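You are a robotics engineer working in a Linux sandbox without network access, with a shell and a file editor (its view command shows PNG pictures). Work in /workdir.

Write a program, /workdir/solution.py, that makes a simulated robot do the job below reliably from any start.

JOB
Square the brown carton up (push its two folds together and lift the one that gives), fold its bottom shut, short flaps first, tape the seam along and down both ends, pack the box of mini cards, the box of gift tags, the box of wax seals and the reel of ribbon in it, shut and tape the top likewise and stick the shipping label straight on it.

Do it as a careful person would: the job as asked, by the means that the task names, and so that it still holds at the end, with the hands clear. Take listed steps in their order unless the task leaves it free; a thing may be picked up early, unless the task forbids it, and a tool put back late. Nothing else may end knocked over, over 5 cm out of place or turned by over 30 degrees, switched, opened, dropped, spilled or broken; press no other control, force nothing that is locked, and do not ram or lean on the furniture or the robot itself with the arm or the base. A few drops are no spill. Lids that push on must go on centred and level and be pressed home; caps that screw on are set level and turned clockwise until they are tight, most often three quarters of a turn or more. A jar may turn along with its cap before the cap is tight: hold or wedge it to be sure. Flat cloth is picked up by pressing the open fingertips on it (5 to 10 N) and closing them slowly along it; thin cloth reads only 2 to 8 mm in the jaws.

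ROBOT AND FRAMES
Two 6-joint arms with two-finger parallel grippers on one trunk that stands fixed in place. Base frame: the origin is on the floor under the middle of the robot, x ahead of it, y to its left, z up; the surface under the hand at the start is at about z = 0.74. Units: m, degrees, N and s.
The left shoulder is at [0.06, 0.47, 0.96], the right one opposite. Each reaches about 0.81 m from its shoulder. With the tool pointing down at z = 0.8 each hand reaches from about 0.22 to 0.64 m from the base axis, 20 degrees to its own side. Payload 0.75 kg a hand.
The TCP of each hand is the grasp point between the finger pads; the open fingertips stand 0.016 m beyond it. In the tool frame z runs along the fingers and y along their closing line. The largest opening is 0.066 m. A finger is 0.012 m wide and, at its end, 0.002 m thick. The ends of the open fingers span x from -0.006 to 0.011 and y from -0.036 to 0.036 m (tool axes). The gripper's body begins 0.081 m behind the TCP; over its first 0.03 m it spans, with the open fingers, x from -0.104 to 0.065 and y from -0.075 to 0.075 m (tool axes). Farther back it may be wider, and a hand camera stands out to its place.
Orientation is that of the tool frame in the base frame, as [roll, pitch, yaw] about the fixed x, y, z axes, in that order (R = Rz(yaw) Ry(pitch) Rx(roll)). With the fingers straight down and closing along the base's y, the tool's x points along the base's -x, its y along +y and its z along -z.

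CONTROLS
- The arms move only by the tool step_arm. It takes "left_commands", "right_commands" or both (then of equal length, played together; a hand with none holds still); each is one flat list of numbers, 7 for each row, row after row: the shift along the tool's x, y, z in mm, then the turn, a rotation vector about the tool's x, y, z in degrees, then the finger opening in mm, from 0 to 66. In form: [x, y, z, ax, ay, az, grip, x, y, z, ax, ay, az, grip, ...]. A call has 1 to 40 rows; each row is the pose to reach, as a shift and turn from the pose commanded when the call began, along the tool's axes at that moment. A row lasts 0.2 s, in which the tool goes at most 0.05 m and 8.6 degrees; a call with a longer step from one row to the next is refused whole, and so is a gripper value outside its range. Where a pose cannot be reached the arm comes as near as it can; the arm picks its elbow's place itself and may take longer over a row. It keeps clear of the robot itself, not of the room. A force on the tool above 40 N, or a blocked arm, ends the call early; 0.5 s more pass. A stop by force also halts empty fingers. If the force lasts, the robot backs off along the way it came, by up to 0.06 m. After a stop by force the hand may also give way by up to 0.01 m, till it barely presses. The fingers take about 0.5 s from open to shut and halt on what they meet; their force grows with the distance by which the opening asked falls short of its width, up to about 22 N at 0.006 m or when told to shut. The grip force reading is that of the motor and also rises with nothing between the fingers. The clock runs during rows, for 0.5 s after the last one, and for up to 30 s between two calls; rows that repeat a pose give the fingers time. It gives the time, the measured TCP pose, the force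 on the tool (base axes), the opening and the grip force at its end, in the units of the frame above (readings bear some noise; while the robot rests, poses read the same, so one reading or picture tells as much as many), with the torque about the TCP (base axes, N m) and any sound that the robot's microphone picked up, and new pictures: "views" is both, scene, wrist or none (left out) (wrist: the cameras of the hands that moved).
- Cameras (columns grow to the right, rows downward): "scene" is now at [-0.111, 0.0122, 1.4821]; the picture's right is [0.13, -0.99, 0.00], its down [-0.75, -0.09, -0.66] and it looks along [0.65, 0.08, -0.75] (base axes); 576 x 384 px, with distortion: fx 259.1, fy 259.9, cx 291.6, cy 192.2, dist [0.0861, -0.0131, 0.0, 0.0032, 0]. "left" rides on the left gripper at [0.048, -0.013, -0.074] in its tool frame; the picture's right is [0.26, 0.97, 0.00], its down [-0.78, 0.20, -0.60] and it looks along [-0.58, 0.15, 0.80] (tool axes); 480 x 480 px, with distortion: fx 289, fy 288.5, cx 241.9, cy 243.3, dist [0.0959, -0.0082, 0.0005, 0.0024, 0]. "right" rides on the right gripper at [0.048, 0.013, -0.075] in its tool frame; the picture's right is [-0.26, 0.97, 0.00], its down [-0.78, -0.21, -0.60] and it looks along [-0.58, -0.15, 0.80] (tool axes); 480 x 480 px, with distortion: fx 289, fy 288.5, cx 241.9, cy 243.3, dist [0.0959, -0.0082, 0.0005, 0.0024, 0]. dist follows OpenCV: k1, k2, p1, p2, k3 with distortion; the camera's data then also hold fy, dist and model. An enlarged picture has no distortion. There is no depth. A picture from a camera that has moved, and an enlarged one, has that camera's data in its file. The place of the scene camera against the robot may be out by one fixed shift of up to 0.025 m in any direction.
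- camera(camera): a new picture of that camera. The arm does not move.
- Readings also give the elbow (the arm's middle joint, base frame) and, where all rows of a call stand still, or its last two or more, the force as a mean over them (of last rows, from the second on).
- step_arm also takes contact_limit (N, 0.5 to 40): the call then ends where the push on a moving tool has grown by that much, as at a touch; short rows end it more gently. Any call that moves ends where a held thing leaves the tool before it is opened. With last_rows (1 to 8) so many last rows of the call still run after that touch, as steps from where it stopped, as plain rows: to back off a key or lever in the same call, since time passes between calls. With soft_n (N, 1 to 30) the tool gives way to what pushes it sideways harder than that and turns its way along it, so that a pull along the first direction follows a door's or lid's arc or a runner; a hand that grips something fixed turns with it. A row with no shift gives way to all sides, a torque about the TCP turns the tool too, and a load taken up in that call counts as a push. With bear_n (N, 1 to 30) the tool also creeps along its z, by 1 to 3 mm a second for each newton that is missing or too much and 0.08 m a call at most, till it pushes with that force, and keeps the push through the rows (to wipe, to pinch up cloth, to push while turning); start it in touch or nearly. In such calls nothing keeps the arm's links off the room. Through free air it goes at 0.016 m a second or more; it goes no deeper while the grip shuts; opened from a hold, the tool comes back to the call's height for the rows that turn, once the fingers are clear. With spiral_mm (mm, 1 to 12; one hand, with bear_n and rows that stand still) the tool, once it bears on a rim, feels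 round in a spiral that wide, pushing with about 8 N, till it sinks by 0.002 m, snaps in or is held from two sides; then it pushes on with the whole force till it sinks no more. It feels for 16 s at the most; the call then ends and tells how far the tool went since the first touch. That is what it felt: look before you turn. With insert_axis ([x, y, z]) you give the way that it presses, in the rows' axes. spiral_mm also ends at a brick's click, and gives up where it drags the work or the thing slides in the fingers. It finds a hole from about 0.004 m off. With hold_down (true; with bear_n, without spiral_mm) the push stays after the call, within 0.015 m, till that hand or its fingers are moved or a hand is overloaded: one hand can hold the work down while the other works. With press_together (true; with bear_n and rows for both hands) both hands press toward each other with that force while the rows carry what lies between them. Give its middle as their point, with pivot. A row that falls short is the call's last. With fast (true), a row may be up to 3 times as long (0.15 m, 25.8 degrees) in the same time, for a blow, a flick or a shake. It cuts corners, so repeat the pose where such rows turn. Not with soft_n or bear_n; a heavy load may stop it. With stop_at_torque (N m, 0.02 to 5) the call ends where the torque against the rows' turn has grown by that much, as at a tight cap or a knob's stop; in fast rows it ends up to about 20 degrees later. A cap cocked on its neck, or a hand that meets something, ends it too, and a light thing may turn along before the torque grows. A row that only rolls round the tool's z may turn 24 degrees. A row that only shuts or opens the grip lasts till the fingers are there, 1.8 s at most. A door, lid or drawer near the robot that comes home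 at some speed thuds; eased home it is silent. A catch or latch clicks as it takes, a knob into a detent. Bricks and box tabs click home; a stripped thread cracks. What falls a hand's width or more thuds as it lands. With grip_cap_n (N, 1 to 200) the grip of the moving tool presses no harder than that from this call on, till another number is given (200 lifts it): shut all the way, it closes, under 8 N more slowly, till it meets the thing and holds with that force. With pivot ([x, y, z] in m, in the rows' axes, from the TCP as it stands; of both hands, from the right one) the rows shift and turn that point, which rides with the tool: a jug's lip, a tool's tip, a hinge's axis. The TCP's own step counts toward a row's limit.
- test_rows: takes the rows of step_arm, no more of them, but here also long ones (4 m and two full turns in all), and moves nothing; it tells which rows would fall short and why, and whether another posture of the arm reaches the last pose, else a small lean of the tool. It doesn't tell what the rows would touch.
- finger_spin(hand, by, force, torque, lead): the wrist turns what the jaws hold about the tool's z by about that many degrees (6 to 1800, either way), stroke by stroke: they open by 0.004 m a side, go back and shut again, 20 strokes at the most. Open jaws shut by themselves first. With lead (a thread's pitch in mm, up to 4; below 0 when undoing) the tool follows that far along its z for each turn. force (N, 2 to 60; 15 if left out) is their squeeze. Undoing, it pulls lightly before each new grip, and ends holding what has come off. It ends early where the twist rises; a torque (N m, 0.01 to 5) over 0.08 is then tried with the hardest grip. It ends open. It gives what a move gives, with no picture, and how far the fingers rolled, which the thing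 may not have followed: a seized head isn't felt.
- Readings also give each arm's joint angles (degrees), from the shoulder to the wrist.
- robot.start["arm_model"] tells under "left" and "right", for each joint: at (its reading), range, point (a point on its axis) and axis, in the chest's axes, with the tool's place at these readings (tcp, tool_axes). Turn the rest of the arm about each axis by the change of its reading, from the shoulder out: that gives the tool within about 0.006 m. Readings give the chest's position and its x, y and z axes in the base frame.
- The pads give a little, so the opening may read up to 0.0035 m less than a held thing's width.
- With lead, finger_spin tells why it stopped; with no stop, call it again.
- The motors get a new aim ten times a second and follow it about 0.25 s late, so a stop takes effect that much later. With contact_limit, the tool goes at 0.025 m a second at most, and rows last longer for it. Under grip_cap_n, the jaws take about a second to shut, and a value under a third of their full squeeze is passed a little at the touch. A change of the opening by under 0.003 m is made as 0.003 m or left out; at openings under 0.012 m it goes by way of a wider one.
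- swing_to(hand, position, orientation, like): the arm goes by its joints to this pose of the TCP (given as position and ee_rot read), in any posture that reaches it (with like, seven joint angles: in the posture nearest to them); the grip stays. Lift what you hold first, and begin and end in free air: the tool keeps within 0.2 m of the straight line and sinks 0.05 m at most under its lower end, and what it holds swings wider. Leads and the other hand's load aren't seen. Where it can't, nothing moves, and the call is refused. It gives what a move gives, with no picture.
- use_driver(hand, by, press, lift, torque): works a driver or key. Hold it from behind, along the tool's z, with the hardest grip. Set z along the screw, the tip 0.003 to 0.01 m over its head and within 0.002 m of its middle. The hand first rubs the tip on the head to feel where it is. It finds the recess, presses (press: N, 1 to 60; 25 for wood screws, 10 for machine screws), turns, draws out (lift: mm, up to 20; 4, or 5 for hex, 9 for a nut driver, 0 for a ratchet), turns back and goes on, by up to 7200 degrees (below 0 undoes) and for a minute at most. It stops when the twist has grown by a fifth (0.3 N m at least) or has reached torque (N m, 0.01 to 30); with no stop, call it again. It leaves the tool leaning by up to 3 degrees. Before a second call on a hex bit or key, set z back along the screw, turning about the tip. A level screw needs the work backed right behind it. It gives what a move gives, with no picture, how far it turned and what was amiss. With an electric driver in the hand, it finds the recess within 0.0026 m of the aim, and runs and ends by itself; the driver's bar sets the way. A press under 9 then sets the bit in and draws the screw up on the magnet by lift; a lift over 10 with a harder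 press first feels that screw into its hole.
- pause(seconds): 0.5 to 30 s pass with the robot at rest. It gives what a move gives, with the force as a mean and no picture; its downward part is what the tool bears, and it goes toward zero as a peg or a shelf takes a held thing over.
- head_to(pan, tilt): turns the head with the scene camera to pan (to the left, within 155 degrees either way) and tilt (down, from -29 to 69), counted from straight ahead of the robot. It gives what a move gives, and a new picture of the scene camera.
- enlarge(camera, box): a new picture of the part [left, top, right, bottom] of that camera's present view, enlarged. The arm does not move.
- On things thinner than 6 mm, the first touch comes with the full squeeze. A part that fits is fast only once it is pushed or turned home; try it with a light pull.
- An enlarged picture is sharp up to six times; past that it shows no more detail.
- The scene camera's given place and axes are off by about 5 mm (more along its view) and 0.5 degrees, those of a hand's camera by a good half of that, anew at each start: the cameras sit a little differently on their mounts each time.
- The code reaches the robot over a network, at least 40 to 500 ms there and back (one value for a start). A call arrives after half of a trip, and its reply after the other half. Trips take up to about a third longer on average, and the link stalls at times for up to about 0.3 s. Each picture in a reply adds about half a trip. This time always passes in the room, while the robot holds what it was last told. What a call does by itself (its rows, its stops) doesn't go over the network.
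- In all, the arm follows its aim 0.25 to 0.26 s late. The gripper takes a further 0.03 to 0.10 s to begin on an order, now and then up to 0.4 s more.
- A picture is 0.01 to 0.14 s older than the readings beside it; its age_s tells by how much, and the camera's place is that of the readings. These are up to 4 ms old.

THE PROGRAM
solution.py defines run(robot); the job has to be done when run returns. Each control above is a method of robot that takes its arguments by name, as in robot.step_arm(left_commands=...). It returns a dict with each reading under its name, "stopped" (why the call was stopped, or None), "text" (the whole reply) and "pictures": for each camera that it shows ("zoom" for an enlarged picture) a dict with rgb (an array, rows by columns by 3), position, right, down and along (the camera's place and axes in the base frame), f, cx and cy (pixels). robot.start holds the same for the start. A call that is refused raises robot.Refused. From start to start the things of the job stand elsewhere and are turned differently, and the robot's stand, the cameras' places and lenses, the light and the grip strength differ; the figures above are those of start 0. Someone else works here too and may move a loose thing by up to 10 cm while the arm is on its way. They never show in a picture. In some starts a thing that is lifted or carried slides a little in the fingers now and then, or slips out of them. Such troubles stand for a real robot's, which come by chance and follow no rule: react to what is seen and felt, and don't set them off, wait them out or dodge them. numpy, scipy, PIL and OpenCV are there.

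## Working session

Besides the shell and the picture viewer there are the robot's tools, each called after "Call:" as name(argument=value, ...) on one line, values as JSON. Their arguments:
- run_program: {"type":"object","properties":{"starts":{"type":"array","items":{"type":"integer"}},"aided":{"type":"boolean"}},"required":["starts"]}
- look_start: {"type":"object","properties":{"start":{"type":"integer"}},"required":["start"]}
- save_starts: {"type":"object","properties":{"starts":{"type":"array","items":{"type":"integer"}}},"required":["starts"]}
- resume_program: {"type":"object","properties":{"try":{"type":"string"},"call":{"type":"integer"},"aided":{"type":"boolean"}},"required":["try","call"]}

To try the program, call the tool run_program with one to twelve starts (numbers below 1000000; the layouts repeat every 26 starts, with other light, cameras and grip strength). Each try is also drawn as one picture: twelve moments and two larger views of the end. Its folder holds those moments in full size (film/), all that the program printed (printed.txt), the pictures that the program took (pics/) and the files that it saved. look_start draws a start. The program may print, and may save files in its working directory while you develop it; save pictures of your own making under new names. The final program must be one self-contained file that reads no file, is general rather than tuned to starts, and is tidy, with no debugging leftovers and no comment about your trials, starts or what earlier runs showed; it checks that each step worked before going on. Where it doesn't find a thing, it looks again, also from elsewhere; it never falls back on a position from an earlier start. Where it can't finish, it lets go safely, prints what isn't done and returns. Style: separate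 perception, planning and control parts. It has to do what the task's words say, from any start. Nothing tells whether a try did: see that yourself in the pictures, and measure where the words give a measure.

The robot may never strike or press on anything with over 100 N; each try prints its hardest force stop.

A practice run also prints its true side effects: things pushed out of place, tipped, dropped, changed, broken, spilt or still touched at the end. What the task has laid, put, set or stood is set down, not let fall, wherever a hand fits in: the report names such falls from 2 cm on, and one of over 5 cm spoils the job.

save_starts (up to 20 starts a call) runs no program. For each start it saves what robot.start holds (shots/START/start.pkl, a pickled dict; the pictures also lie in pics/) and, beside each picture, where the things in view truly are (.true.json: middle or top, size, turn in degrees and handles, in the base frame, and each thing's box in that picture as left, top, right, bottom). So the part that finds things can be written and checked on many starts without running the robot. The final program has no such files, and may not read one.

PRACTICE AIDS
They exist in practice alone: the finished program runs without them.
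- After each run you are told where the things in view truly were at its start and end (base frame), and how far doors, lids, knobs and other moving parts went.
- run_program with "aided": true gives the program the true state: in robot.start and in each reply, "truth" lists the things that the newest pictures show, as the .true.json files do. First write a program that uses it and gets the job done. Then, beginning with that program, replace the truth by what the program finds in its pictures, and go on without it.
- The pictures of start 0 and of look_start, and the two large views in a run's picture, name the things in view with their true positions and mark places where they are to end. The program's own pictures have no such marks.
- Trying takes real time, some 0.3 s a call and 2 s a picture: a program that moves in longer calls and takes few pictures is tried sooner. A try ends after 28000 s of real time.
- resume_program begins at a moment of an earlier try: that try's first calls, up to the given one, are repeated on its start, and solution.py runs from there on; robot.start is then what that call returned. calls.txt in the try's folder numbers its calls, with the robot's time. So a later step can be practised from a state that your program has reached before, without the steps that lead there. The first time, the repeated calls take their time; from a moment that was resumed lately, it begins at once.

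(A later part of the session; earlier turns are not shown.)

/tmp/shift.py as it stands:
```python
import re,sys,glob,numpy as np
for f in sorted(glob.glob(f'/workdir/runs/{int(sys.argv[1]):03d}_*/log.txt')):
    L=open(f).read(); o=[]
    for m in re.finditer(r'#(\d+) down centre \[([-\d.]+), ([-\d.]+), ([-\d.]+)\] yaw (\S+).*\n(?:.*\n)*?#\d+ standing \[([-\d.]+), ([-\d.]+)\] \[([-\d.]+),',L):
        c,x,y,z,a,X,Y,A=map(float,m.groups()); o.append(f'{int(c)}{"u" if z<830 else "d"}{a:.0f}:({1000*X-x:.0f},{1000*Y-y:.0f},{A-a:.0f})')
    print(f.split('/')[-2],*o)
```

Call:
run_program(starts=[66,67,68,69,70,71,72,73,74,75,76,77], aided=true)

```text
start 66: the program ran to its end; ended at 852 s after 441 calls; force stops 0; side effects: none; picture: runs/098_start66/film.png
truly, at the start (base frame, m): brown carton middle [0.403, -0.057, 0.741], turned -72.0 degrees; box of mini cards middle [0.473, 0.143, 0.757], turned -96.0 degrees; brown carton inside top [0.36, -0.071, 0.813], turned -72.0 degrees; box of gift tags middle [0.392, 0.316, 0.754], turned -178.0 degrees; box of wax seals middle [0.531, 0.252, 0.755], turned -17.0 degrees; reel of ribbon middle [0.652, 0.184, 0.754], turned -68.0 degrees; shipping label middle [0.72, -0.295, 0.815], turned -80.0 degrees; brown carton back bottom flap middle [0.365, -0.216, 0.75], turned to 0.0 degrees (shut 90.0, open 0.0); brown carton front bottom flap middle [0.321, -0.083, 0.741], turned to 0.0 degrees (shut 90.0, open 0.0); brown carton left bottom flap middle [0.315, -0.054, 0.747], turned to 0.0 degrees (shut 90.0, open 0.0); brown carton back wall middle [0.446, -0.19, 0.75], turned to 178.0 degrees (shut 90.0, open 0.0); brown carton left wall middle [0.393, -0.028, 0.747], turned to 2.0 degrees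 (shut 90.0, open 0.0); brown carton back top flap middle [0.527, -0.164, 0.75], turned to 0.0 degrees (shut 90.0, open 0.0); brown carton left top flap middle [0.471, -0.003, 0.747], turned to 0.0 degrees (shut 90.0, open 0.0); brown carton front top flap middle [0.484, -0.031, 0.741], turned to 0.0 degrees (shut 90.0, open 0.0)
truly, at the end (base frame, m): brown carton middle [0.304, -0.088, 0.86], turned -45.0 degrees; box of mini cards middle [0.359, 0.422, 0.757], turned 0.0 degrees; brown carton inside top [0.355, -0.037, 0.905], turned -45.0 degrees; box of gift tags middle [0.392, 0.316, 0.754], turned -178.0 degrees; box of wax seals middle [0.531, 0.252, 0.755], turned -17.0 degrees; reel of ribbon middle [0.652, 0.184, 0.754], turned -68.0 degrees; shipping label middle [0.72, -0.295, 0.815], turned -80.0 degrees; brown carton front bottom flap middle [0.33, -0.063, 0.91], turned to 90.3 degrees (shut 90.0, open 0.0); brown carton right bottom flap middle [0.405, -0.086, 0.906], turned to 91.8 degrees (shut 90.0, open 0.0); brown carton right wall middle [0.429, -0.112, 0.86], turned to 87.3 degrees (shut 90.0, open 0.0)
truly, parts that move: brown carton back bottom flap turns from 90 (shut) to 0 (open) degrees: 0 at the start, -8.9 to 90.4 on the way, 90.4 at the end; brown carton front bottom flap turns from 90 (shut) to 0 (open) degrees: 0 at the start, 0 to 90.4 on the way, 90.3 at the end; brown carton left bottom flap turns from 90 (shut) to 0 (open) degrees: 0 at the start, 0 to 160.8 on the way, 90.5 at the end; brown carton back wall turns from 90 (shut) to 0 (open) degrees: 178 at the start, 45 to 178 on the way, 92.7 at the end; brown carton left wall turns from 90 (shut) to 0 (open) degrees: 2 at the start, 2 to 135 on the way, 87.3 at the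 end; brown carton back top flap turns from 90 (shut) to 0 (open) degrees: 0 at the start, -1.2 to 4.5 on the way, 2 at the end; brown carton left top flap turns from 90 (shut) to 0 (open) degrees: 0 at the start, 0 to 0.9 on the way, 0.7 at the end; brown carton front top flap turns from 90 (shut) to 0 (open) degrees: 0 at the start, -0.9 to 2.5 on the way, -0.9 at the end

start 67: the program ran to its end; ended at 1148 s after 583 calls; force stops 0; side effects: none; picture: runs/098_start67/film.png
truly, at the start (base frame, m): brown carton middle [0.456, 0.07, 0.741], turned -119.0 degrees; box of mini cards middle [0.398, 0.292, 0.757], turned -4.0 degrees; brown carton inside top [0.417, 0.092, 0.813], turned -119.0 degrees; box of gift tags middle [0.363, 0.403, 0.754], turned -88.0 degrees; box of wax seals middle [0.511, 0.264, 0.755], turned 136.0 degrees; reel of ribbon middle [0.614, 0.196, 0.754], turned 155.0 degrees; shipping label middle [0.705, -0.162, 0.815], turned -86.0 degrees; brown carton back bottom flap middle [0.313, -0.011, 0.75], turned to 0.0 degrees (shut 90.0, open 0.0); brown carton back wall middle [0.388, -0.052, 0.75], turned to 178.0 degrees (shut 90.0, open 0.0); brown carton back top flap middle [0.463, -0.094, 0.75], turned to 0.0 degrees (shut 90.0, open 0.0); brown carton front bottom flap middle [0.381, 0.112, 0.741], turned to 0.0 degrees (shut 90.0, open 0.0); brown carton left bottom flap middle [0.399, 0.136, 0.747], turned to 0.0 degrees (shut 90.0, open 0.0); brown carton left wall middle [0.47, 0.097, 0.747], turned to 2.0 degrees (shut 90.0, open 0.0); brown carton front top flap middle [0.531, 0.029, 0.741], turned to 0.0 degrees (shut 90.0, open 0.0); brown carton left top flap middle [0.542, 0.057, 0.747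], turned to 0.0 degrees (shut 90.0, open 0.0); pack of tissue paper middle [0.535, 0.5, 0.748], turned 2.0 degrees
truly, at the end (base frame, m): brown carton middle [0.424, -0.001, 0.791], turned -51.0 degrees; reel of ribbon middle [0.35, -0.076, 0.791], turned 46.0 degrees; shipping label middle [0.341, -0.069, 0.843], turned 40.0 degrees; blue tape gun middle [0.465, -0.376, 0.769], turned 7.0 degrees; brown carton back top flap middle [0.345, -0.074, 0.841], turned to 90.1 degrees (shut 90.0, open 0.0); brown carton right top flap middle [0.411, -0.101, 0.836], turned to 93.8 degrees (shut 90.0, open 0.0); pack of backing boards middle [0.5, -0.545, 0.749], turned -2.0 degrees
truly, parts that move: brown carton back bottom flap turns from 90 (shut) to 0 (open) degrees: 0 at the start, -7.7 to 90.4 on the way, 90 at the end; brown carton back wall turns from 90 (shut) to 0 (open) degrees: 178 at the start, 45 to 178 on the way, 92.8 at the end; brown carton back top flap turns from 90 (shut) to 0 (open) degrees: 0 at the start, -111 to 90.4 on the way, 90.1 at the end; brown carton front bottom flap turns from 90 (shut) to 0 (open) degrees: 0 at the start, 0 to 90.4 on the way, 90 at the end; brown carton left bottom flap turns from 90 (shut) to 0 (open) degrees: 0 at the start, 0 to 154.8 on the way, 89.7 at the end; brown carton left wall turns from 90 (shut) to 0 (open) degrees: 2 at the start, 2 to 135 on the way, 87.2 at the end; brown carton front top flap turns from 90 (shut) to 0 (open) degrees: 0 at the start, -104.4 to 90.4 on the way, 90.3 at the end; brown carton left top flap turns from 90 (shut) to 0 (open) degrees: 0 at the start, -68.2 to 154.8 on the way, 90.2 at the end

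start 68: the program ran to its end; ended at 1368 s after 654 calls; force stops 0; side effects: none; picture: runs/098_start68/film.png
truly, at the start (base frame, m): brown carton middle [0.44, 0.0, 0.741], turned -90.0 degrees; box of mini cards middle [0.299, 0.243, 0.757], turned -88.0 degrees; brown carton inside top [0.395, 0.0, 0.813], turned -90.0 degrees; box of gift tags middle [0.345, 0.384, 0.754], turned -103.0 degrees; box of wax seals middle [0.606, 0.231, 0.755], turned -131.0 degrees; reel of ribbon middle [0.492, 0.278, 0.754], turned -41.0 degrees; shipping label middle [0.648, -0.27, 0.815], turned -90.0 degrees; brown carton back bottom flap middle [0.355, -0.14, 0.75], turned to 0.0 degrees (shut 90.0, open 0.0); brown carton front bottom flap middle [0.355, 0.0, 0.741], turned to 0.0 degrees (shut 90.0, open 0.0); brown carton left bottom flap middle [0.358, 0.03, 0.747], turned to 0.0 degrees (shut 90.0, open 0.0); brown carton back wall middle [0.44, -0.14, 0.75], turned to 178.0 degrees (shut 90.0, open 0.0); brown carton left wall middle [0.44, 0.03, 0.747], turned to 2.0 degrees (shut 90.0, open 0.0); brown carton back top flap middle [0.525, -0.14, 0.75], turned to 0.0 degrees (shut 90.0, open 0.0); brown carton front top flap middle [0.525, 0.0, 0.741], turned to 0.0 degrees (shut 90.0, open 0.0); brown carton left top flap middle [0.522, 0.03, 0.747], turned to 0.0 degrees (shut 90.0, open 0.0); pack of tissue paper middle [0.535, 0.45, 0.748], turned 2.0 degrees
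truly, at the end (base frame, m): brown carton middle [0.421, -0.011, 0.791], turned -52.0 degrees; reel of ribbon middle [0.345, -0.089, 0.791], turned -149.0 degrees; shipping label middle [0.336, -0.077, 0.843], turned 39.0 degrees; blue tape gun middle [0.466, -0.421, 0.769], turned 12.0 degrees; brown carton back top flap middle [0.34, -0.082, 0.841], turned to 90.0 degrees (shut 90.0, open 0.0); brown carton right top flap middle [0.407, -0.111, 0.838], turned to 90.0 degrees (shut 90.0, open 0.0); brown carton back wall middle [0.312, -0.104, 0.791], turned to 92.5 degrees (shut 90.0, open 0.0)
truly, parts that move: brown carton back bottom flap turns from 90 (shut) to 0 (open) degrees: 0 at the start, -9.7 to 90.4 on the way, 90 at the end; brown carton front bottom flap turns from 90 (shut) to 0 (open) degrees: 0 at the start, 0 to 90.4 on the way, 90 at the end; brown carton left bottom flap turns from 90 (shut) to 0 (open) degrees: 0 at the start, 0 to 154.7 on the way, 89.7 at the end; brown carton back wall turns from 90 (shut) to 0 (open) degrees: 178 at the start, 45 to 178 on the way, 92.5 at the end; brown carton left wall turns from 90 (shut) to 0 (open) degrees: 2 at the start, 2 to 135 on the way, 87.5 at the end; brown carton back top flap turns from 90 (shut) to 0 (open) degrees: 0 at the start, -96.7 to 90.4 on the way, 90 at the end; brown carton front top flap turns from 90 (shut) to 0 (open) degrees: 0 at the start, -106 to 90.4 on the way, 90.3 at the end; brown carton left top flap turns from 90 (shut) to 0 (open) degrees: 0 at the start, -65.2 to 157.6 on the way, 90.4 at the end

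start 69: the program ran to its end; ended at 1096 s after 635 calls; force stops 0; side effects: none; picture: runs/098_start69/film.png
truly, at the start (base frame, m): brown carton middle [0.404, -0.071, 0.741], turned -81.0 degrees; box of mini cards middle [0.33, 0.15, 0.757], turned -33.0 degrees; brown carton inside top [0.36, -0.078, 0.813], turned -81.0 degrees; box of gift tags middle [0.438, 0.109, 0.754], turned -84.0 degrees; box of wax seals middle [0.597, 0.266, 0.755], turned -174.0 degrees; reel of ribbon middle [0.312, 0.305, 0.754], turned -80.0 degrees; shipping label middle [0.742, -0.285, 0.815], turned -72.0 degrees; brown carton back bottom flap middle [0.342, -0.223, 0.75], turned to 0.0 degrees (shut 90.0, open 0.0); brown carton front bottom flap middle [0.32, -0.085, 0.741], turned to 0.0 degrees (shut 90.0, open 0.0); brown carton left bottom flap middle [0.319, -0.054, 0.747], turned to 0.0 degrees (shut 90.0, open 0.0); brown carton back wall middle [0.426, -0.21, 0.75], turned to 178.0 degrees (shut 90.0, open 0.0); brown carton left wall middle [0.4, -0.042, 0.747], turned to 2.0 degrees (shut 90.0, open 0.0); brown carton back top flap middle [0.511, -0.196, 0.75], turned to 0.0 degrees (shut 90.0, open 0.0); brown carton left top flap middle [0.481, -0.029, 0.747], turned to 0.0 degrees (shut 90.0, open 0.0); brown carton front top flap middle [0.489, -0.058, 0.741], turned to 0.0 degrees (shut 90.0, open 0.0); blue tape gun middle [0.451, -0.424, 0.769], turned -8.0 degrees
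truly, at the end (base frame, m): brown carton middle [0.415, -0.015, 0.791], turned -52.0 degrees; reel of ribbon middle [0.337, -0.085, 0.791], turned 171.0 degrees; shipping label middle [0.329, -0.077, 0.843], turned 38.0 degrees; blue tape gun middle [0.442, -0.432, 0.769], turned -5.0 degrees; brown carton right top flap middle [0.399, -0.113, 0.838], turned to 90.0 degrees (shut 90.0, open 0.0); brown carton back top flap middle [0.332, -0.083, 0.841], turned to 90.0 degrees (shut 90.0, open 0.0); brown carton back wall middle [0.304, -0.105, 0.791], turned to 91.7 degrees (shut 90.0, open 0.0); brown carton right wall middle [0.421, -0.14, 0.791], turned to 88.3 degrees (shut 90.0, open 0.0); pack of tissue paper middle [0.535, 0.4, 0.748], turned 2.0 degrees
truly, parts that move: brown carton back bottom flap turns from 90 (shut) to 0 (open) degrees: 0 at the start, -9.1 to 90.4 on the way, 90 at the end; brown carton front bottom flap turns from 90 (shut) to 0 (open) degrees: 0 at the start, 0 to 90.4 on the way, 90 at the end; brown carton left bottom flap turns from 90 (shut) to 0 (open) degrees: 0 at the start, 0 to 160.3 on the way, 89.7 at the end; brown carton back wall turns from 90 (shut) to 0 (open) degrees: 178 at the start, 45 to 178 on the way, 91.7 at the end; brown carton left wall turns from 90 (shut) to 0 (open) degrees: 2 at the start, 2 to 135 on the way, 88.3 at the end; brown carton back top flap turns from 90 (shut) to 0 (open) degrees: 0 at the start, -109.8 to 90.4 on the way, 90 at the end; brown carton left top flap turns from 90 (shut) to 0 (open) degrees: 0 at the start, -66.5 to 144.5 on the way, 90 at the end; brown carton front top flap turns from 90 (shut) to 0 (open) degrees: 0 at the start, -109 to 90.4 on the way, 90.3 at the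 end

start 70: the program ran to its end; ended at 1055 s after 611 calls; force stops 0; side effects: none; picture: runs/098_start70/film.png
truly, at the start (base frame, m): brown carton middle [0.371, -0.014, 0.741], turned -80.0 degrees; box of mini cards middle [0.442, 0.193, 0.757], turned 2.0 degrees; brown carton inside top [0.327, -0.021, 0.813], turned -80.0 degrees; box of gift tags middle [0.323, 0.209, 0.754], turned 162.0 degrees; box of wax seals middle [0.445, 0.323, 0.755], turned -107.0 degrees; reel of ribbon middle [0.565, 0.146, 0.754], turned 114.0 degrees; shipping label middle [0.633, -0.239, 0.815], turned -74.0 degrees; brown carton front bottom flap middle [0.287, -0.028, 0.741], turned to 0.0 degrees (shut 90.0, open 0.0); brown carton left bottom flap middle [0.285, 0.002, 0.747], turned to 0.0 degrees (shut 90.0, open 0.0); brown carton back bottom flap middle [0.31, -0.166, 0.75], turned to 0.0 degrees (shut 90.0, open 0.0); brown carton left wall middle [0.366, 0.016, 0.747], turned to 2.0 degrees (shut 90.0, open 0.0); brown carton back wall middle [0.394, -0.152, 0.75], turned to 178.0 degrees (shut 90.0, open 0.0); brown carton left top flap middle [0.447, 0.03, 0.747], turned to 0.0 degrees (shut 90.0, open 0.0); brown carton front top flap middle [0.455, 0.0, 0.741], turned to 0.0 degrees (shut 90.0, open 0.0); brown carton back top flap middle [0.479, -0.137, 0.75], turned to 0.0 degrees (shut 90.0, open 0.0); pack of tissue paper middle [0.535, 0.45, 0.748], turned 2.0 degrees
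truly, at the end (base frame, m): brown carton middle [0.428, -0.013, 0.791], turned -49.0 degrees; reel of ribbon middle [0.356, -0.085, 0.791], turned 15.0 degrees; shipping label middle [0.345, -0.077, 0.843], turned 41.0 degrees; blue tape gun middle [0.482, -0.435, 0.769], turned -5.0 degrees; brown carton back top flap middle [0.347, -0.084, 0.841], turned to 90.1 degrees (shut 90.0, open 0.0); brown carton right top flap middle [0.417, -0.11, 0.838], turned to 90.0 degrees (shut 90.0, open 0.0); brown carton back wall middle [0.32, -0.107, 0.791], turned to 90.8 degrees (shut 90.0, open 0.0); pack of tissue paper middle [0.535, 0.45, 0.748], turned 2.0 degrees
truly, parts that move: brown carton front bottom flap turns from 90 (shut) to 0 (open) degrees: 0 at the start, 0 to 90.7 on the way, 90 at the end; brown carton left bottom flap turns from 90 (shut) to 0 (open) degrees: 0 at the start, 0 to 160.9 on the way, 89.8 at the end; brown carton back bottom flap turns from 90 (shut) to 0 (open) degrees: 0 at the start, -10.1 to 90.6 on the way, 90 at the end; brown carton left wall turns from 90 (shut) to 0 (open) degrees: 2 at the start, 2 to 135 on the way, 89.2 at the end; brown carton back wall turns from 90 (shut) to 0 (open) degrees: 178 at the start, 45 to 178 on the way, 90.8 at the end; brown carton left top flap turns from 90 (shut) to 0 (open) degrees: 0 at the start, -66.5 to 160 on the way, 90 at the end; brown carton front top flap turns from 90 (shut) to 0 (open) degrees: 0 at the start, -106 to 90.3 on the way, 90.3 at the end; brown carton back top flap turns from 90 (shut) to 0 (open) degrees: 0 at the start, -109.6 to 90.5 on the way, 90.1 at the end

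start 71: the program ran to its end; ended at 1033 s after 570 calls; force stops 1, the hardest at 40 N; side effects: none; picture: runs/098_start71/film.png
truly, at the start (base frame, m): brown carton middle [0.457, -0.102, 0.741], turned -98.0 degrees; box of mini cards middle [0.41, 0.142, 0.757], turned -112.0 degrees; brown carton inside top [0.413, -0.096, 0.813], turned -98.0 degrees; box of gift tags middle [0.315, 0.321, 0.754], turned -54.0 degrees; box of wax seals middle [0.621, 0.208, 0.755], turned -16.0 degrees; reel of ribbon middle [0.522, 0.185, 0.754], turned 124.0 degrees; shipping label middle [0.75, -0.345, 0.815], turned -112.0 degrees; brown carton back bottom flap middle [0.353, -0.228, 0.75], turned to 0.0 degrees (shut 90.0, open 0.0); brown carton back wall middle [0.438, -0.24, 0.75], turned to 178.0 degrees (shut 90.0, open 0.0); brown carton front bottom flap middle [0.373, -0.09, 0.741], turned to 0.0 degrees (shut 90.0, open 0.0); brown carton left bottom flap middle [0.38, -0.06, 0.747], turned to 0.0 degrees (shut 90.0, open 0.0); brown carton left wall middle [0.462, -0.072, 0.747], turned to 2.0 degrees (shut 90.0, open 0.0); brown carton back top flap middle [0.522, -0.252, 0.75], turned to 0.0 degrees (shut 90.0, open 0.0); brown carton front top flap middle [0.542, -0.114, 0.741], turned to 0.0 degrees (shut 90.0, open 0.0); brown carton left top flap middle [0.543, -0.084, 0.747], turned to 0.0 degrees (shut 90.0, open 0.0); blue tape gun middle [0.487, -0.45, 0.769], turned 15.0 degrees
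truly, at the end (base frame, m): brown carton middle [0.42, -0.002, 0.791], turned -50.0 degrees; reel of ribbon middle [0.348, -0.082, 0.791], turned 17.0 degrees; shipping label middle [0.341, -0.073, 0.843], turned 41.0 degrees; blue tape gun middle [0.48, -0.456, 0.769], turned 13.0 degrees; brown carton back top flap middle [0.343, -0.076, 0.841], turned to 90.1 degrees (shut 90.0, open 0.0); brown carton right top flap middle [0.41, -0.102, 0.838], turned to 90.5 degrees (shut 90.0, open 0.0); brown carton back wall middle [0.316, -0.099, 0.791], turned to 92.8 degrees (shut 90.0, open 0.0)
truly, parts that move: brown carton back bottom flap turns from 90 (shut) to 0 (open) degrees: 0 at the start, -9.4 to 90.4 on the way, 90 at the end; brown carton back wall turns from 90 (shut) to 0 (open) degrees: 178 at the start, 45 to 178 on the way, 92.8 at the end; brown carton front bottom flap turns from 90 (shut) to 0 (open) degrees: 0 at the start, 0 to 90.4 on the way, 90 at the end; brown carton left bottom flap turns from 90 (shut) to 0 (open) degrees: 0 at the start, 0 to 161.9 on the way, 89.7 at the end; brown carton left wall turns from 90 (shut) to 0 (open) degrees: 2 at the start, 2 to 135 on the way, 87.2 at the end; brown carton back top flap turns from 90 (shut) to 0 (open) degrees: 0 at the start, -106.5 to 90.4 on the way, 90.1 at the end; brown carton front top flap turns from 90 (shut) to 0 (open) degrees: 0 at the start, -109 to 90.4 on the way, 90.4 at the end; brown carton left top flap turns from 90 (shut) to 0 (open) degrees: 0 at the start, -67.3 to 158.8 on the way, 93.5 at the end

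start 72: the program ran to its end; ended at 1235 s after 628 calls; force stops 0; side effects: none; picture: runs/098_start72/film.png
truly, at the start (base frame, m): brown carton middle [0.39, -0.026, 0.741], turned -103.0 degrees; box of mini cards middle [0.401, 0.218, 0.757], turned -89.0 degrees; brown carton inside top [0.347, -0.015, 0.813], turned -103.0 degrees; box of gift tags middle [0.34, 0.316, 0.754], turned 3.0 degrees; box of wax seals middle [0.491, 0.308, 0.755], turned -117.0 degrees; reel of ribbon middle [0.549, 0.165, 0.754], turned -145.0 degrees; shipping label middle [0.712, -0.267, 0.815], turned -77.0 degrees; brown carton left bottom flap middle [0.318, 0.023, 0.747], turned to 0.0 degrees (shut 90.0, open 0.0); brown carton left wall middle [0.397, 0.004, 0.747], turned to 2.0 degrees (shut 90.0, open 0.0); brown carton back bottom flap middle [0.275, -0.142, 0.75], turned to 0.0 degrees (shut 90.0, open 0.0); brown carton front bottom flap middle [0.307, -0.006, 0.741], turned to 0.0 degrees (shut 90.0, open 0.0); brown carton left top flap middle [0.477, -0.015, 0.747], turned to 0.0 degrees (shut 90.0, open 0.0); brown carton back wall middle [0.358, -0.162, 0.75], turned to 178.0 degrees (shut 90.0, open 0.0); brown carton front top flap middle [0.474, -0.045, 0.741], turned to 0.0 degrees (shut 90.0, open 0.0); pack of tissue paper middle [0.535, 0.45, 0.748], turned 2.0 degrees; brown carton back top flap middle [0.441, -0.181, 0.75], turned to 0.0 degrees (shut 90.0, open 0.0)
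truly, at the end (base frame, m): brown carton middle [0.408, -0.022, 0.791], turned -51.0 degrees; reel of ribbon middle [0.331, -0.088, 0.791], turned 109.0 degrees; shipping label middle [0.327, -0.098, 0.843], turned 40.0 degrees; blue tape gun middle [0.472, -0.356, 0.769], turned 29.0 degrees; brown carton right top flap middle [0.395, -0.121, 0.838], turned to 90.0 degrees (shut 90.0, open 0.0); brown carton back top flap middle [0.328, -0.094, 0.841], turned to 90.1 degrees (shut 90.0, open 0.0); brown carton back wall middle [0.3, -0.116, 0.791], turned to 92.0 degrees (shut 90.0, open 0.0); brown carton right wall middle [0.418, -0.148, 0.791], turned to 88.0 degrees (shut 90.0, open 0.0)
truly, parts that move: brown carton left bottom flap turns from 90 (shut) to 0 (open) degrees: 0 at the start, 0 to 160.4 on the way, 89.7 at the end; brown carton left wall turns from 90 (shut) to 0 (open) degrees: 2 at the start, 2 to 135 on the way, 88 at the end; brown carton back bottom flap turns from 90 (shut) to 0 (open) degrees: 0 at the start, -7.7 to 90.4 on the way, 90 at the end; brown carton front bottom flap turns from 90 (shut) to 0 (open) degrees: 0 at the start, 0 to 90.4 on the way, 90 at the end; brown carton left top flap turns from 90 (shut) to 0 (open) degrees: 0 at the start, -68.3 to 144.4 on the way, 90 at the end; brown carton back wall turns from 90 (shut) to 0 (open) degrees: 178 at the start, 45 to 178 on the way, 92 at the end; brown carton front top flap turns from 90 (shut) to 0 (open) degrees: 0 at the start, -111.8 to 90.4 on the way, 90.3 at the end; brown carton back top flap turns from 90 (shut) to 0 (open) degrees: 0 at the start, -104.4 to 90.4 on the way, 90.1 at the end

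start 73: the program ran to its end; ended at 1369 s after 748 calls; force stops 0; side effects: none; picture: runs/098_start73/film.png
truly, at the start (base frame, m): brown carton middle [0.496, -0.126, 0.741], turned -74.0 degrees; box of mini cards middle [0.6, 0.241, 0.757], turned 9.0 degrees; brown carton inside top [0.453, -0.138, 0.813], turned -74.0 degrees; box of gift tags middle [0.376, 0.276, 0.754], turned 3.0 degrees; box of wax seals middle [0.506, 0.113, 0.755], turned -168.0 degrees; reel of ribbon middle [0.38, 0.129, 0.754], turned 120.0 degrees; shipping label middle [0.741, -0.294, 0.815], turned -98.0 degrees; brown carton left bottom flap middle [0.408, -0.119, 0.747], turned to 0.0 degrees (shut 90.0, open 0.0); brown carton front bottom flap middle [0.413, -0.149, 0.741], turned to 0.0 degrees (shut 90.0, open 0.0); brown carton left wall middle [0.487, -0.097, 0.747], turned to 2.0 degrees (shut 90.0, open 0.0); brown carton back bottom flap middle [0.452, -0.284, 0.75], turned to 0.0 degrees (shut 90.0, open 0.0); brown carton back wall middle [0.534, -0.26, 0.75], turned to 178.0 degrees (shut 90.0, open 0.0); brown carton left top flap middle [0.566, -0.075, 0.747], turned to 0.0 degrees (shut 90.0, open 0.0); brown carton front top flap middle [0.578, -0.103, 0.741], turned to 0.0 degrees (shut 90.0, open 0.0); brown carton back top flap middle [0.616, -0.237, 0.75], turned to 0.0 degrees (shut 90.0, open 0.0)
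truly, at the end (base frame, m): brown carton middle [0.423, 0.003, 0.791], turned -49.0 degrees; reel of ribbon middle [0.353, -0.076, 0.791], turned 106.0 degrees; shipping label middle [0.343, -0.065, 0.843], turned 40.0 degrees; blue tape gun middle [0.438, -0.496, 0.769], turned 4.0 degrees; brown carton back top flap middle [0.345, -0.072, 0.841], turned to 90.1 degrees (shut 90.0, open 0.0); brown carton right top flap middle [0.413, -0.097, 0.838], turned to 90.0 degrees (shut 90.0, open 0.0); brown carton back wall middle [0.319, -0.095, 0.791], turned to 92.3 degrees (shut 90.0, open 0.0)
truly, parts that move: brown carton left bottom flap turns from 90 (shut) to 0 (open) degrees: 0 at the start, 0 to 160.9 on the way, 89.7 at the end; brown carton front bottom flap turns from 90 (shut) to 0 (open) degrees: 0 at the start, -0.1 to 90.5 on the way, 90.1 at the end; brown carton left wall turns from 90 (shut) to 0 (open) degrees: 2 at the start, 2 to 135 on the way, 87.7 at the end; brown carton back bottom flap turns from 90 (shut) to 0 (open) degrees: 0 at the start, -9.3 to 90.4 on the way, 90 at the end; brown carton back wall turns from 90 (shut) to 0 (open) degrees: 178 at the start, 45 to 178 on the way, 92.3 at the end; brown carton left top flap turns from 90 (shut) to 0 (open) degrees: 0 at the start, -66 to 161.9 on the way, 90 at the end; brown carton front top flap turns from 90 (shut) to 0 (open) degrees: 0 at the start, -103.8 to 90.4 on the way, 90.3 at the end; brown carton back top flap turns from 90 (shut) to 0 (open) degrees: 0 at the start, -106.6 to 90.4 on the way, 90.1 at the end

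start 74: the program ran to its end; ended at 1177 s after 599 calls; force stops 3, the hardest at 42 N; side effects: none; picture: runs/098_start74/film.png
truly, at the start (base frame, m): brown carton middle [0.438, 0.095, 0.741], turned -116.0 degrees; box of mini cards middle [0.588, 0.359, 0.757], turned -78.0 degrees; brown carton inside top [0.398, 0.114, 0.813], turned -116.0 degrees; box of gift tags middle [0.344, 0.415, 0.754], turned 163.0 degrees; box of wax seals middle [0.343, 0.29, 0.755], turned 140.0 degrees; reel of ribbon middle [0.48, 0.265, 0.754], turned 150.0 degrees; shipping label middle [0.609, -0.114, 0.815], turned -88.0 degrees; pack of tissue paper middle [0.485, 0.55, 0.748], turned 2.0 degrees; brown carton back bottom flap middle [0.3, 0.007, 0.75], turned to 0.0 degrees (shut 90.0, open 0.0); brown carton back wall middle [0.376, -0.031, 0.75], turned to 178.0 degrees (shut 90.0, open 0.0); brown carton left bottom flap middle [0.377, 0.158, 0.747], turned to 0.0 degrees (shut 90.0, open 0.0); brown carton left wall middle [0.451, 0.122, 0.747], turned to 2.0 degrees (shut 90.0, open 0.0); brown carton front bottom flap middle [0.361, 0.132, 0.741], turned to 0.0 degrees (shut 90.0, open 0.0); brown carton back top flap middle [0.453, -0.068, 0.75], turned to 0.0 degrees (shut 90.0, open 0.0); brown carton left top flap middle [0.525, 0.086, 0.747], turned to 0.0 degrees (shut 90.0, open 0.0); pack of envelopes middle [0.76, 0.525, 0.765], turned -84.0 degrees
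truly, at the end (base frame, m): brown carton middle [0.461, 0.022, 0.791], turned -53.0 degrees; reel of ribbon middle [0.381, -0.056, 0.791], turned 73.0 degrees; shipping label middle [0.609, -0.114, 0.815], turned -88.0 degrees; blue tape gun middle [0.423, -0.297, 0.769], turned 5.0 degrees; pack of backing boards middle [0.45, -0.495, 0.749], turned -2.0 degrees; pack of tissue paper middle [0.485, 0.55, 0.748], turned 2.0 degrees
truly, parts that move: brown carton back bottom flap turns from 90 (shut) to 0 (open) degrees: 0 at the start, -8.6 to 90.4 on the way, 90 at the end; brown carton back wall turns from 90 (shut) to 0 (open) degrees: 178 at the start, 45 to 178 on the way, 92.4 at the end; brown carton left bottom flap turns from 90 (shut) to 0 (open) degrees: 0 at the start, 0 to 156.5 on the way, 89.7 at the end; brown carton left wall turns from 90 (shut) to 0 (open) degrees: 2 at the start, 2 to 135 on the way, 87.6 at the end; brown carton front bottom flap turns from 90 (shut) to 0 (open) degrees: 0 at the start, 0 to 90.4 on the way, 90 at the end; brown carton back top flap turns from 90 (shut) to 0 (open) degrees: 0 at the start, -103.9 to 90.4 on the way, 90.1 at the end; brown carton left top flap turns from 90 (shut) to 0 (open) degrees: 0 at the start, -65.1 to 157.1 on the way, 90 at the end; brown carton front top flap turns from 90 (shut) to 0 (open) degrees: 0 at the start, -105.3 to 90.3 on the way, 90.3 at the end

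start 75: the program ran to its end; ended at 1236 s after 720 calls; force stops 1, the hardest at 40 N; side effects: none; picture: runs/098_start75/film.png
truly, at the start (base frame, m): brown carton middle [0.452, -0.001, 0.741], turned 174.0 degrees; box of mini cards middle [0.322, 0.281, 0.757], turned -104.0 degrees; brown carton inside top [0.456, 0.043, 0.813], turned 174.0 degrees; box of gift tags middle [0.541, 0.291, 0.754], turned -87.0 degrees; box of wax seals middle [0.464, 0.229, 0.755], turned 78.0 degrees; reel of ribbon middle [0.369, 0.381, 0.754], turned 98.0 degrees; shipping label middle [0.598, -0.22, 0.815], turned -90.0 degrees; brown carton back top flap middle [0.305, -0.072, 0.75], turned to 0.0 degrees (shut 90.0, open 0.0); brown carton back wall middle [0.313, 0.013, 0.75], turned to 178.0 degrees (shut 90.0, open 0.0); brown carton back bottom flap middle [0.321, 0.098, 0.75], turned to 0.0 degrees (shut 90.0, open 0.0); brown carton front top flap middle [0.444, -0.086, 0.741], turned to 0.0 degrees (shut 90.0, open 0.0); brown carton left top flap middle [0.474, -0.086, 0.747], turned to 0.0 degrees (shut 90.0, open 0.0); brown carton left wall middle [0.482, -0.004, 0.747], turned to 2.0 degrees (shut 90.0, open 0.0); brown carton front bottom flap middle [0.46, 0.084, 0.741], turned to 0.0 degrees (shut 90.0, open 0.0); brown carton left bottom flap middle [0.49, 0.078, 0.747], turned to 0.0 degrees (shut 90.0, open 0.0); pack of tissue paper middle [0.485, 0.5, 0.748], turned 2.0 degrees
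truly, at the end (base frame, m): brown carton middle [0.425, -0.006, 0.791], turned -50.0 degrees; reel of ribbon middle [0.355, -0.078, 0.791], turned -8.0 degrees; shipping label middle [0.34, -0.066, 0.843], turned 41.0 degrees; blue tape gun middle [0.413, -0.368, 0.769], turned 10.0 degrees; pack of backing boards middle [0.45, -0.545, 0.749], turned -2.0 degrees; pack of tissue paper middle [0.485, 0.5, 0.748], turned 2.0 degrees; brown carton back top flap middle [0.347, -0.08, 0.841], turned to 90.1 degrees (shut 90.0, open 0.0); brown carton right top flap middle [0.414, -0.106, 0.838], turned to 90.0 degrees (shut 90.0, open 0.0); brown carton back wall middle [0.319, -0.103, 0.791], turned to 92.5 degrees (shut 90.0, open 0.0)
truly, parts that move: brown carton back top flap turns from 90 (shut) to 0 (open) degrees: 0 at the start, -108.1 to 90.3 on the way, 90.1 at the end; brown carton back wall turns from 90 (shut) to 0 (open) degrees: 178 at the start, 45 to 178 on the way, 92.5 at the end; brown carton back bottom flap turns from 90 (shut) to 0 (open) degrees: 0 at the start, -8.8 to 90.3 on the way, 90 at the end; brown carton front top flap turns from 90 (shut) to 0 (open) degrees: 0 at the start, -110.3 to 90.4 on the way, 90.3 at the end; brown carton left top flap turns from 90 (shut) to 0 (open) degrees: 0 at the start, -69.2 to 144.3 on the way, 90 at the end; brown carton left wall turns from 90 (shut) to 0 (open) degrees: 2 at the start, 2 to 135 on the way, 87.5 at the end; brown carton front bottom flap turns from 90 (shut) to 0 (open) degrees: 0 at the start, 0 to 90.4 on the way, 90 at the end; brown carton left bottom flap turns from 90 (shut) to 0 (open) degrees: 0 at the start, 0 to 162.1 on the way, 89.7 at the end

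start 76: the program ran to its end; ended at 1232 s after 642 calls; force stops 0; side effects: none; picture: runs/098_start76/film.png
truly, at the start (base frame, m): brown carton middle [0.454, -0.125, 0.741], turned -121.0 degrees; box of mini cards middle [0.38, 0.094, 0.757], turned 27.0 degrees; brown carton inside top [0.416, -0.103, 0.813], turned -121.0 degrees; box of gift tags middle [0.386, 0.201, 0.754], turned -13.0 degrees; box of wax seals middle [0.562, 0.181, 0.755], turned -176.0 degrees; reel of ribbon middle [0.567, 0.084, 0.754], turned -109.0 degrees; shipping label middle [0.76, -0.335, 0.815], turned -90.0 degrees; brown carton back wall middle [0.383, -0.246, 0.75], turned to 178.0 degrees (shut 90.0, open 0.0); brown carton back top flap middle [0.457, -0.289, 0.75], turned to 0.0 degrees (shut 90.0, open 0.0); brown carton back bottom flap middle [0.31, -0.202, 0.75], turned to 0.0 degrees (shut 90.0, open 0.0); brown carton front top flap middle [0.528, -0.169, 0.741], turned to 0.0 degrees (shut 90.0, open 0.0); brown carton left wall middle [0.47, -0.099, 0.747], turned to 2.0 degrees (shut 90.0, open 0.0); brown carton left bottom flap middle [0.399, -0.058, 0.747], turned to 0.0 degrees (shut 90.0, open 0.0); brown carton left top flap middle [0.54, -0.141, 0.747], turned to 0.0 degrees (shut 90.0, open 0.0); brown carton front bottom flap middle [0.381, -0.082, 0.741], turned to 0.0 degrees (shut 90.0, open 0.0); blue tape gun middle [0.442, -0.483, 0.769], turned 10.0 degrees
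truly, at the end (base frame, m): brown carton middle [0.421, 0.007, 0.791], turned -51.0 degrees; reel of ribbon middle [0.347, -0.074, 0.791], turned 142.0 degrees; shipping label middle [0.34, -0.063, 0.843], turned 39.0 degrees; blue tape gun middle [0.436, -0.488, 0.769], turned 9.0 degrees; brown carton right top flap middle [0.408, -0.093, 0.836], turned to 93.5 degrees (shut 90.0, open 0.0); brown carton back top flap middle [0.341, -0.065, 0.841], turned to 90.2 degrees (shut 90.0, open 0.0)
truly, parts that move: brown carton back wall turns from 90 (shut) to 0 (open) degrees: 178 at the start, 45 to 178 on the way, 92.7 at the end; brown carton back top flap turns from 90 (shut) to 0 (open) degrees: 0 at the start, -111.5 to 90.5 on the way, 90.2 at the end; brown carton back bottom flap turns from 90 (shut) to 0 (open) degrees: 0 at the start, -8.8 to 90.4 on the way, 90 at the end; brown carton front top flap turns from 90 (shut) to 0 (open) degrees: 0 at the start, -105.2 to 90.4 on the way, 90.3 at the end; brown carton left wall turns from 90 (shut) to 0 (open) degrees: 2 at the start, 2 to 135 on the way, 87.3 at the end; brown carton left bottom flap turns from 90 (shut) to 0 (open) degrees: 0 at the start, 0 to 159.5 on the way, 89.7 at the end; brown carton left top flap turns from 90 (shut) to 0 (open) degrees: 0 at the start, -69.5 to 160.7 on the way, 92.1 at the end; brown carton front bottom flap turns from 90 (shut) to 0 (open) degrees: 0 at the start, 0 to 90.4 on the way, 90 at the end

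start 77: the program ran to its end; ended at 1097 s after 624 calls; force stops 0; side effects: none; picture: runs/098_start77/film.png
truly, at the start (base frame, m): brown carton middle [0.37, -0.004, 0.741], turned -69.0 degrees; box of mini cards middle [0.37, 0.226, 0.757], turned 90.0 degrees; brown carton inside top [0.329, -0.02, 0.813], turned -69.0 degrees; box of gift tags middle [0.6, 0.236, 0.754], turned -33.0 degrees; box of wax seals middle [0.471, 0.212, 0.755], turned -157.0 degrees; reel of ribbon middle [0.554, 0.074, 0.754], turned -123.0 degrees; shipping label middle [0.628, -0.237, 0.815], turned -90.0 degrees; brown carton left top flap middle [0.436, 0.054, 0.747], turned to 0.0 degrees (shut 90.0, open 0.0); brown carton left wall middle [0.36, 0.024, 0.747], turned to 2.0 degrees (shut 90.0, open 0.0); brown carton front top flap middle [0.45, 0.027, 0.741], turned to 0.0 degrees (shut 90.0, open 0.0); brown carton left bottom flap middle [0.283, -0.005, 0.747], turned to 0.0 degrees (shut 90.0, open 0.0); brown carton front bottom flap middle [0.29, -0.034, 0.741], turned to 0.0 degrees (shut 90.0, open 0.0); brown carton back bottom flap middle [0.34, -0.165, 0.75], turned to 0.0 degrees (shut 90.0, open 0.0); brown carton back wall middle [0.42, -0.135, 0.75], turned to 178.0 degrees (shut 90.0, open 0.0); brown carton back top flap middle [0.5, -0.104, 0.75], turned to 0.0 degrees (shut 90.0, open 0.0); pack of tissue paper middle [0.535, 0.45, 0.748], turned 2.0 degrees
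truly, at the end (base frame, m): brown carton middle [0.418, 0.003, 0.791], turned -50.0 degrees; reel of ribbon middle [0.347, -0.073, 0.791], turned -175.0 degrees; shipping label middle [0.335, -0.063, 0.843], turned 40.0 degrees; blue tape gun middle [0.495, -0.444, 0.769], turned 7.0 degrees; brown carton back top flap middle [0.34, -0.071, 0.841], turned to 90.1 degrees (shut 90.0, open 0.0); brown carton right top flap middle [0.406, -0.097, 0.837], turned to 91.5 degrees (shut 90.0, open 0.0)
truly, parts that move: brown carton left top flap turns from 90 (shut) to 0 (open) degrees: 0 at the start, -67.7 to 161.4 on the way, 91.3 at the end; brown carton left wall turns from 90 (shut) to 0 (open) degrees: 2 at the start, 2 to 135 on the way, 87.2 at the end; brown carton front top flap turns from 90 (shut) to 0 (open) degrees: 0 at the start, -110.6 to 90.4 on the way, 90.3 at the end; brown carton left bottom flap turns from 90 (shut) to 0 (open) degrees: 0 at the start, 0 to 162.7 on the way, 89.7 at the end; brown carton front bottom flap turns from 90 (shut) to 0 (open) degrees: 0 at the start, 0 to 90.4 on the way, 90 at the end; brown carton back bottom flap turns from 90 (shut) to 0 (open) degrees: 0 at the start, -10 to 90.4 on the way, 90 at the end; brown carton back wall turns from 90 (shut) to 0 (open) degrees: 178 at the start, 45 to 178 on the way, 92.8 at the end; brown carton back top flap turns from 90 (shut) to 0 (open) degrees: 0 at the start, -108.9 to 90.4 on the way, 90.1 at the end
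```

```bash
cd /workdir; for s in $(seq 66 77); do echo -n "$s: "; grep -E "TROUBLE|FAILED|^wall| leg |^stuck|REFUSED|stopped=[^N]" runs/098_start$s/log.txt | cut -c1-150 | tr '\n' ';'; echo; done; python3 /tmp/shift.py 098
```

```text
66: #106 TROUBLE the fold does not rise ['stand_up:1636', 'square:1620', 'lift_fold:1564'];#285 leg 6.0 56.0;#365 leg 6.0 56.0;#441 leg 6.0 56.0;FAILED Flaw('the tape does not run down both ends') ['run:1904'];wall 1880 s, sim 852.0 calls 441;
67:   #151 step_arm stopped=stopped in row 2 (left hand): the held thing left the tool; the commanded pose is now the  [];  #164 step_arm stopped=stopped in row 2 (right hand): the held thing left the tool; the commanded pose is now the [];  #166 step_arm stopped=stopped in row 2 (right hand): the held thing left the tool; the commanded pose is now the [];#248 leg 60.0 56.0;  #432 step_arm stopped=stopped in row 2 (left hand): the held thing left the tool; the commanded pose is now the  [];  #434 step_arm stopped=stopped in row 1 (left hand): the held thing left the tool; the commanded pose is now the  [];  #446 step_arm stopped=stopped in row 2 (right hand): the held thing left the tool; the commanded pose is now the [];  #448 step_arm stopped=stopped in row 1 (right hand): the held thing left the tool; the commanded pose is now the [];#545 leg 88.0 88.0;stuck 0.8253656 [-3.7, -36.9, 3.0] 1.0;wall 2248 s, sim 1145.9 calls 583;
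68:   #206 step_arm stopped=stopped in row 2 (left hand): the held thing left the tool; the commanded pose is now the  [];  #208 step_arm stopped=stopped in row 2 (left hand): the held thing left the tool; the commanded pose is now the  [];#298 leg 58.0 56.0;  #515 step_arm stopped=stopped in row 2 (right hand): the held thing left the tool; the commanded pose is now the [];  #539 swing_to REFUSED the robot refused a move (it found no way there; nothing moved);#616 leg 88.0 88.0;stuck 0.8774453 [-4.2, -37.6, 3.0] 0.0;wall 2558 s, sim 1365.0 calls 654;
69:   #195 step_arm stopped=stopped in row 2 (left hand): the held thing left the tool; the commanded pose is now the  [];  #197 step_arm stopped=stopped in row 2 (left hand): the held thing left the tool; the commanded pose is now the  [];  #209 step_arm stopped=stopped in row 2 (right hand): the held thing left the tool; the commanded pose is now the [];  #211 step_arm stopped=stopped in row 2 (right hand): the held thing left the tool; the commanded pose is now the [];#290 leg 60.0 58.0;  #480 step_arm stopped=stopped in row 2 (left hand): the held thing left the tool; the commanded pose is now the  [];  #494 step_arm stopped=stopped in row 2 (right hand): the held thing left the tool; the commanded pose is now the [];#598 leg 88.0 88.0;stuck 0.8769081 [-4.8, -35.4, 3.0] 0.0;wall 2286 s, sim 1094.5 calls 635;
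70:   #181 step_arm stopped=stopped in row 2 (left hand): the held thing left the tool; the commanded pose is now the  [];#271 leg 62.0 58.0;  #328 swing_to REFUSED the robot refused a move (it found no way there; nothing moved);#573 leg 88.0 88.0;stuck 0.9141319 [-7.9, -34.1, 3.0] 0.0;wall 2252 s, sim 1054.1 calls 611;
71:   #146 step_arm stopped=stopped in row 1 (left hand): the held thing left the tool; the commanded pose is now the  [];#236 leg 58.0 56.0;  #266 step_arm stopped=stopped in row 3 (left hand): the force on the tool passed its limit at 40 N (the readings [];#266 TROUBLE an arm was stopped: stopped in row 3 (left hand): the force on the tool passed its limit at 40 N (the readings are from after the stop) [;  #418 step_arm stopped=stopped in row 2 (left hand): the held thing left the tool; the commanded pose is now the  [];  #421 step_arm stopped=stopped in row 2 (left hand): the held thing left the tool; the commanded pose is now the  [];  #422 step_arm stopped=stopped in row 2 (left hand): the held thing left the tool; the commanded pose is now the  [];  #435 step_arm stopped=stopped in row 2 (right hand): the held thing left the tool; the commanded pose is now the [];#532 leg 88.0 88.0;stuck 0.79944825 [-0.9, -36.1, 3.0] 0.0;wall 2175 s, sim 1032.2 calls 570;
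72:   #174 step_arm stopped=stopped in row 1 (left hand): the held thing left the tool; the commanded pose is now the  [];  #185 step_arm stopped=stopped in row 2 (right hand): the held thing left the tool; the commanded pose is now the [];#268 leg 60.0 56.0;#567 leg 88.0 88.0;#588 TROUBLE the label could not be taken ['stick:2040', 'fetch:2003', 'pinch:1991'];stuck 0.79619473 [4.5, -40.9, 3.0] 0.0;wall 2389 s, sim 1232.8 calls 628;
73: #334 leg 62.0 58.0;  #538 step_arm stopped=stopped in row 2 (right hand): the held thing left the tool; the commanded pose is now the [];#636 leg 88.0 6.0;#710 leg 88.0 88.0;stuck 0.8035827 [-4.5, -34.0, 3.0] -1.0;wall 2692 s, sim 1367.7 calls 748;
74:   #171 step_arm stopped=stopped in row 2 (left hand): the held thing left the tool; the commanded pose is now the  [];  #182 step_arm stopped=stopped in row 2 (right hand): the held thing left the tool; the commanded pose is now the [];#263 leg 60.0 56.0;#554 leg 88.0 88.0;  #561 step_arm stopped=stopped in row 4 (right hand): the force on the tool passed its limit at 42 N (the reading [];#561 TROUBLE an arm was stopped: stopped in row 4 (right hand): the force on the tool passed its limit at 42 N (the readings are from after the stop) ;  #588 step_arm stopped=stopped in row 4 (right hand): the force on the tool passed its limit at 42 N (the reading [];#588 TROUBLE an arm was stopped: stopped in row 4 (right hand): the force on the tool passed its limit at 42 N (the readings are from after the stop) ;  #597 step_arm stopped=stopped in row 4 (right hand): the force on the tool passed its limit at 42 N (the reading [];FAILED Stopped('an arm was stopped: stopped in row 4 (right hand): the force on the tool passed its limit at 42 N (the readings are from after the sto;wall 2274 s, sim 1176.8 calls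 599;
75: #306 leg 58.0 56.0;  #486 step_arm stopped=stopped in row 2 (left hand): the held thing left the tool; the commanded pose is now the  [];  #531 step_arm stopped=stopped in row 21 (right hand): the force on the tool passed its limit at 40 N (the readin [];#531 TROUBLE an arm was stopped: stopped in row 21 (right hand): the force on the tool passed its limit at 40 N (the readings are from after the stop);#564 TROUBLE the carton is not as it should be ['seal:1883', 'fold_long_flaps:1742', 'see_standing:1331'];#661 leg 88.0 88.0;stuck 0.84669846 [-13.7, -34.8, 3.0] 0.0;wall 2479 s, sim 1235.3 calls 720;
76:   #218 step_arm stopped=stopped in row 1 (left hand): the held thing left the tool; the commanded pose is now the  [];  #229 step_arm stopped=stopped in row 2 (right hand): the held thing left the tool; the commanded pose is now the [];#309 leg 60.0 56.0;  #494 step_arm stopped=stopped in row 2 (left hand): the held thing left the tool; the commanded pose is now the  [];  #506 step_arm stopped=stopped in row 1 (right hand): the held thing left the tool; the commanded pose is now the [];#606 leg 88.0 88.0;stuck 0.8521787 [-1.0, -37.2, 3.0] 0.0;wall 2465 s, sim 1230.5 calls 642;
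77:   #76 step_arm stopped=stopped in row 6 (left hand): the held thing left the tool; the commanded pose is now the  [];#76 TROUBLE an arm was stopped: stopped in row 6 (left hand): the held thing left the tool ['stand_up:1636', 'square:1619', 'make_room:1529'];#270 leg 62.0 58.0;  #486 step_arm stopped=stopped in row 2 (right hand): the held thing left the tool; the commanded pose is now the [];#587 leg 88.0 88.0;stuck 0.8500282 [-5.6, -36.2, 3.0] 0.0;wall 2292 s, sim 1095.7 calls 624;
098_start66
098_start67 260d-86:(-8,6,-4) 278u-91:(-14,3,2) 297u-50:(-7,7,-3) 466u-47:(-9,8,-4)
098_start68 310d-85:(4,7,-3) 328u-89:(-4,6,0) 348u-50:(4,10,-4) 535u-48:(5,9,-3)
098_start69 303d-85:(-8,2,-4) 321u-90:(-15,0,1) 340u-48:(-8,4,-4) 513u-47:(-6,2,-4)
098_start70 282d-87:(-6,0,-3) 301u-89:(-11,3,0) 324u-50:(-4,2,-3) 495u-47:(-4,2,-3)
098_start71 249d-85:(-4,2,-5) 287u-49:(-4,6,-4) 454u-47:(-3,4,-4)
098_start72 281d-85:(-4,0,-4) 299u-88:(-13,-1,1) 318u-48:(-4,3,-4) 488u-46:(-4,2,-4)
098_start73 346d-85:(-8,-2,-5) 364u-91:(-18,-2,-1) 382u-46:(-10,2,-5) 557u-45:(-9,1,-5)
098_start74 275d-86:(-2,2,-4) 293u-90:(-7,1,0) 312u-49:(-0,4,-3) 478u-47:(-2,4,-3) 576u-47:(2,4,-3)
098_start75 319d-85:(-5,-3,-4) 336u-89:(-11,-4,-0) 355u-47:(-2,2,-4) 518u-45:(-6,1,-5) 548u-47:(-3,1,-4) 582u-46:(-5,1,-4) 673u-46:(-2,0,-4)
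098_start76 321d-84:(-11,4,-4) 338u-87:(-18,3,0) 356u-48:(-10,7,-4) 525u-48:(-11,6,-3)
098_start77 283d-85:(-4,-1,-4) 302u-91:(-9,-4,0) 321u-49:(-4,-0,-4) 505u-47:(-2,0,-4)
```

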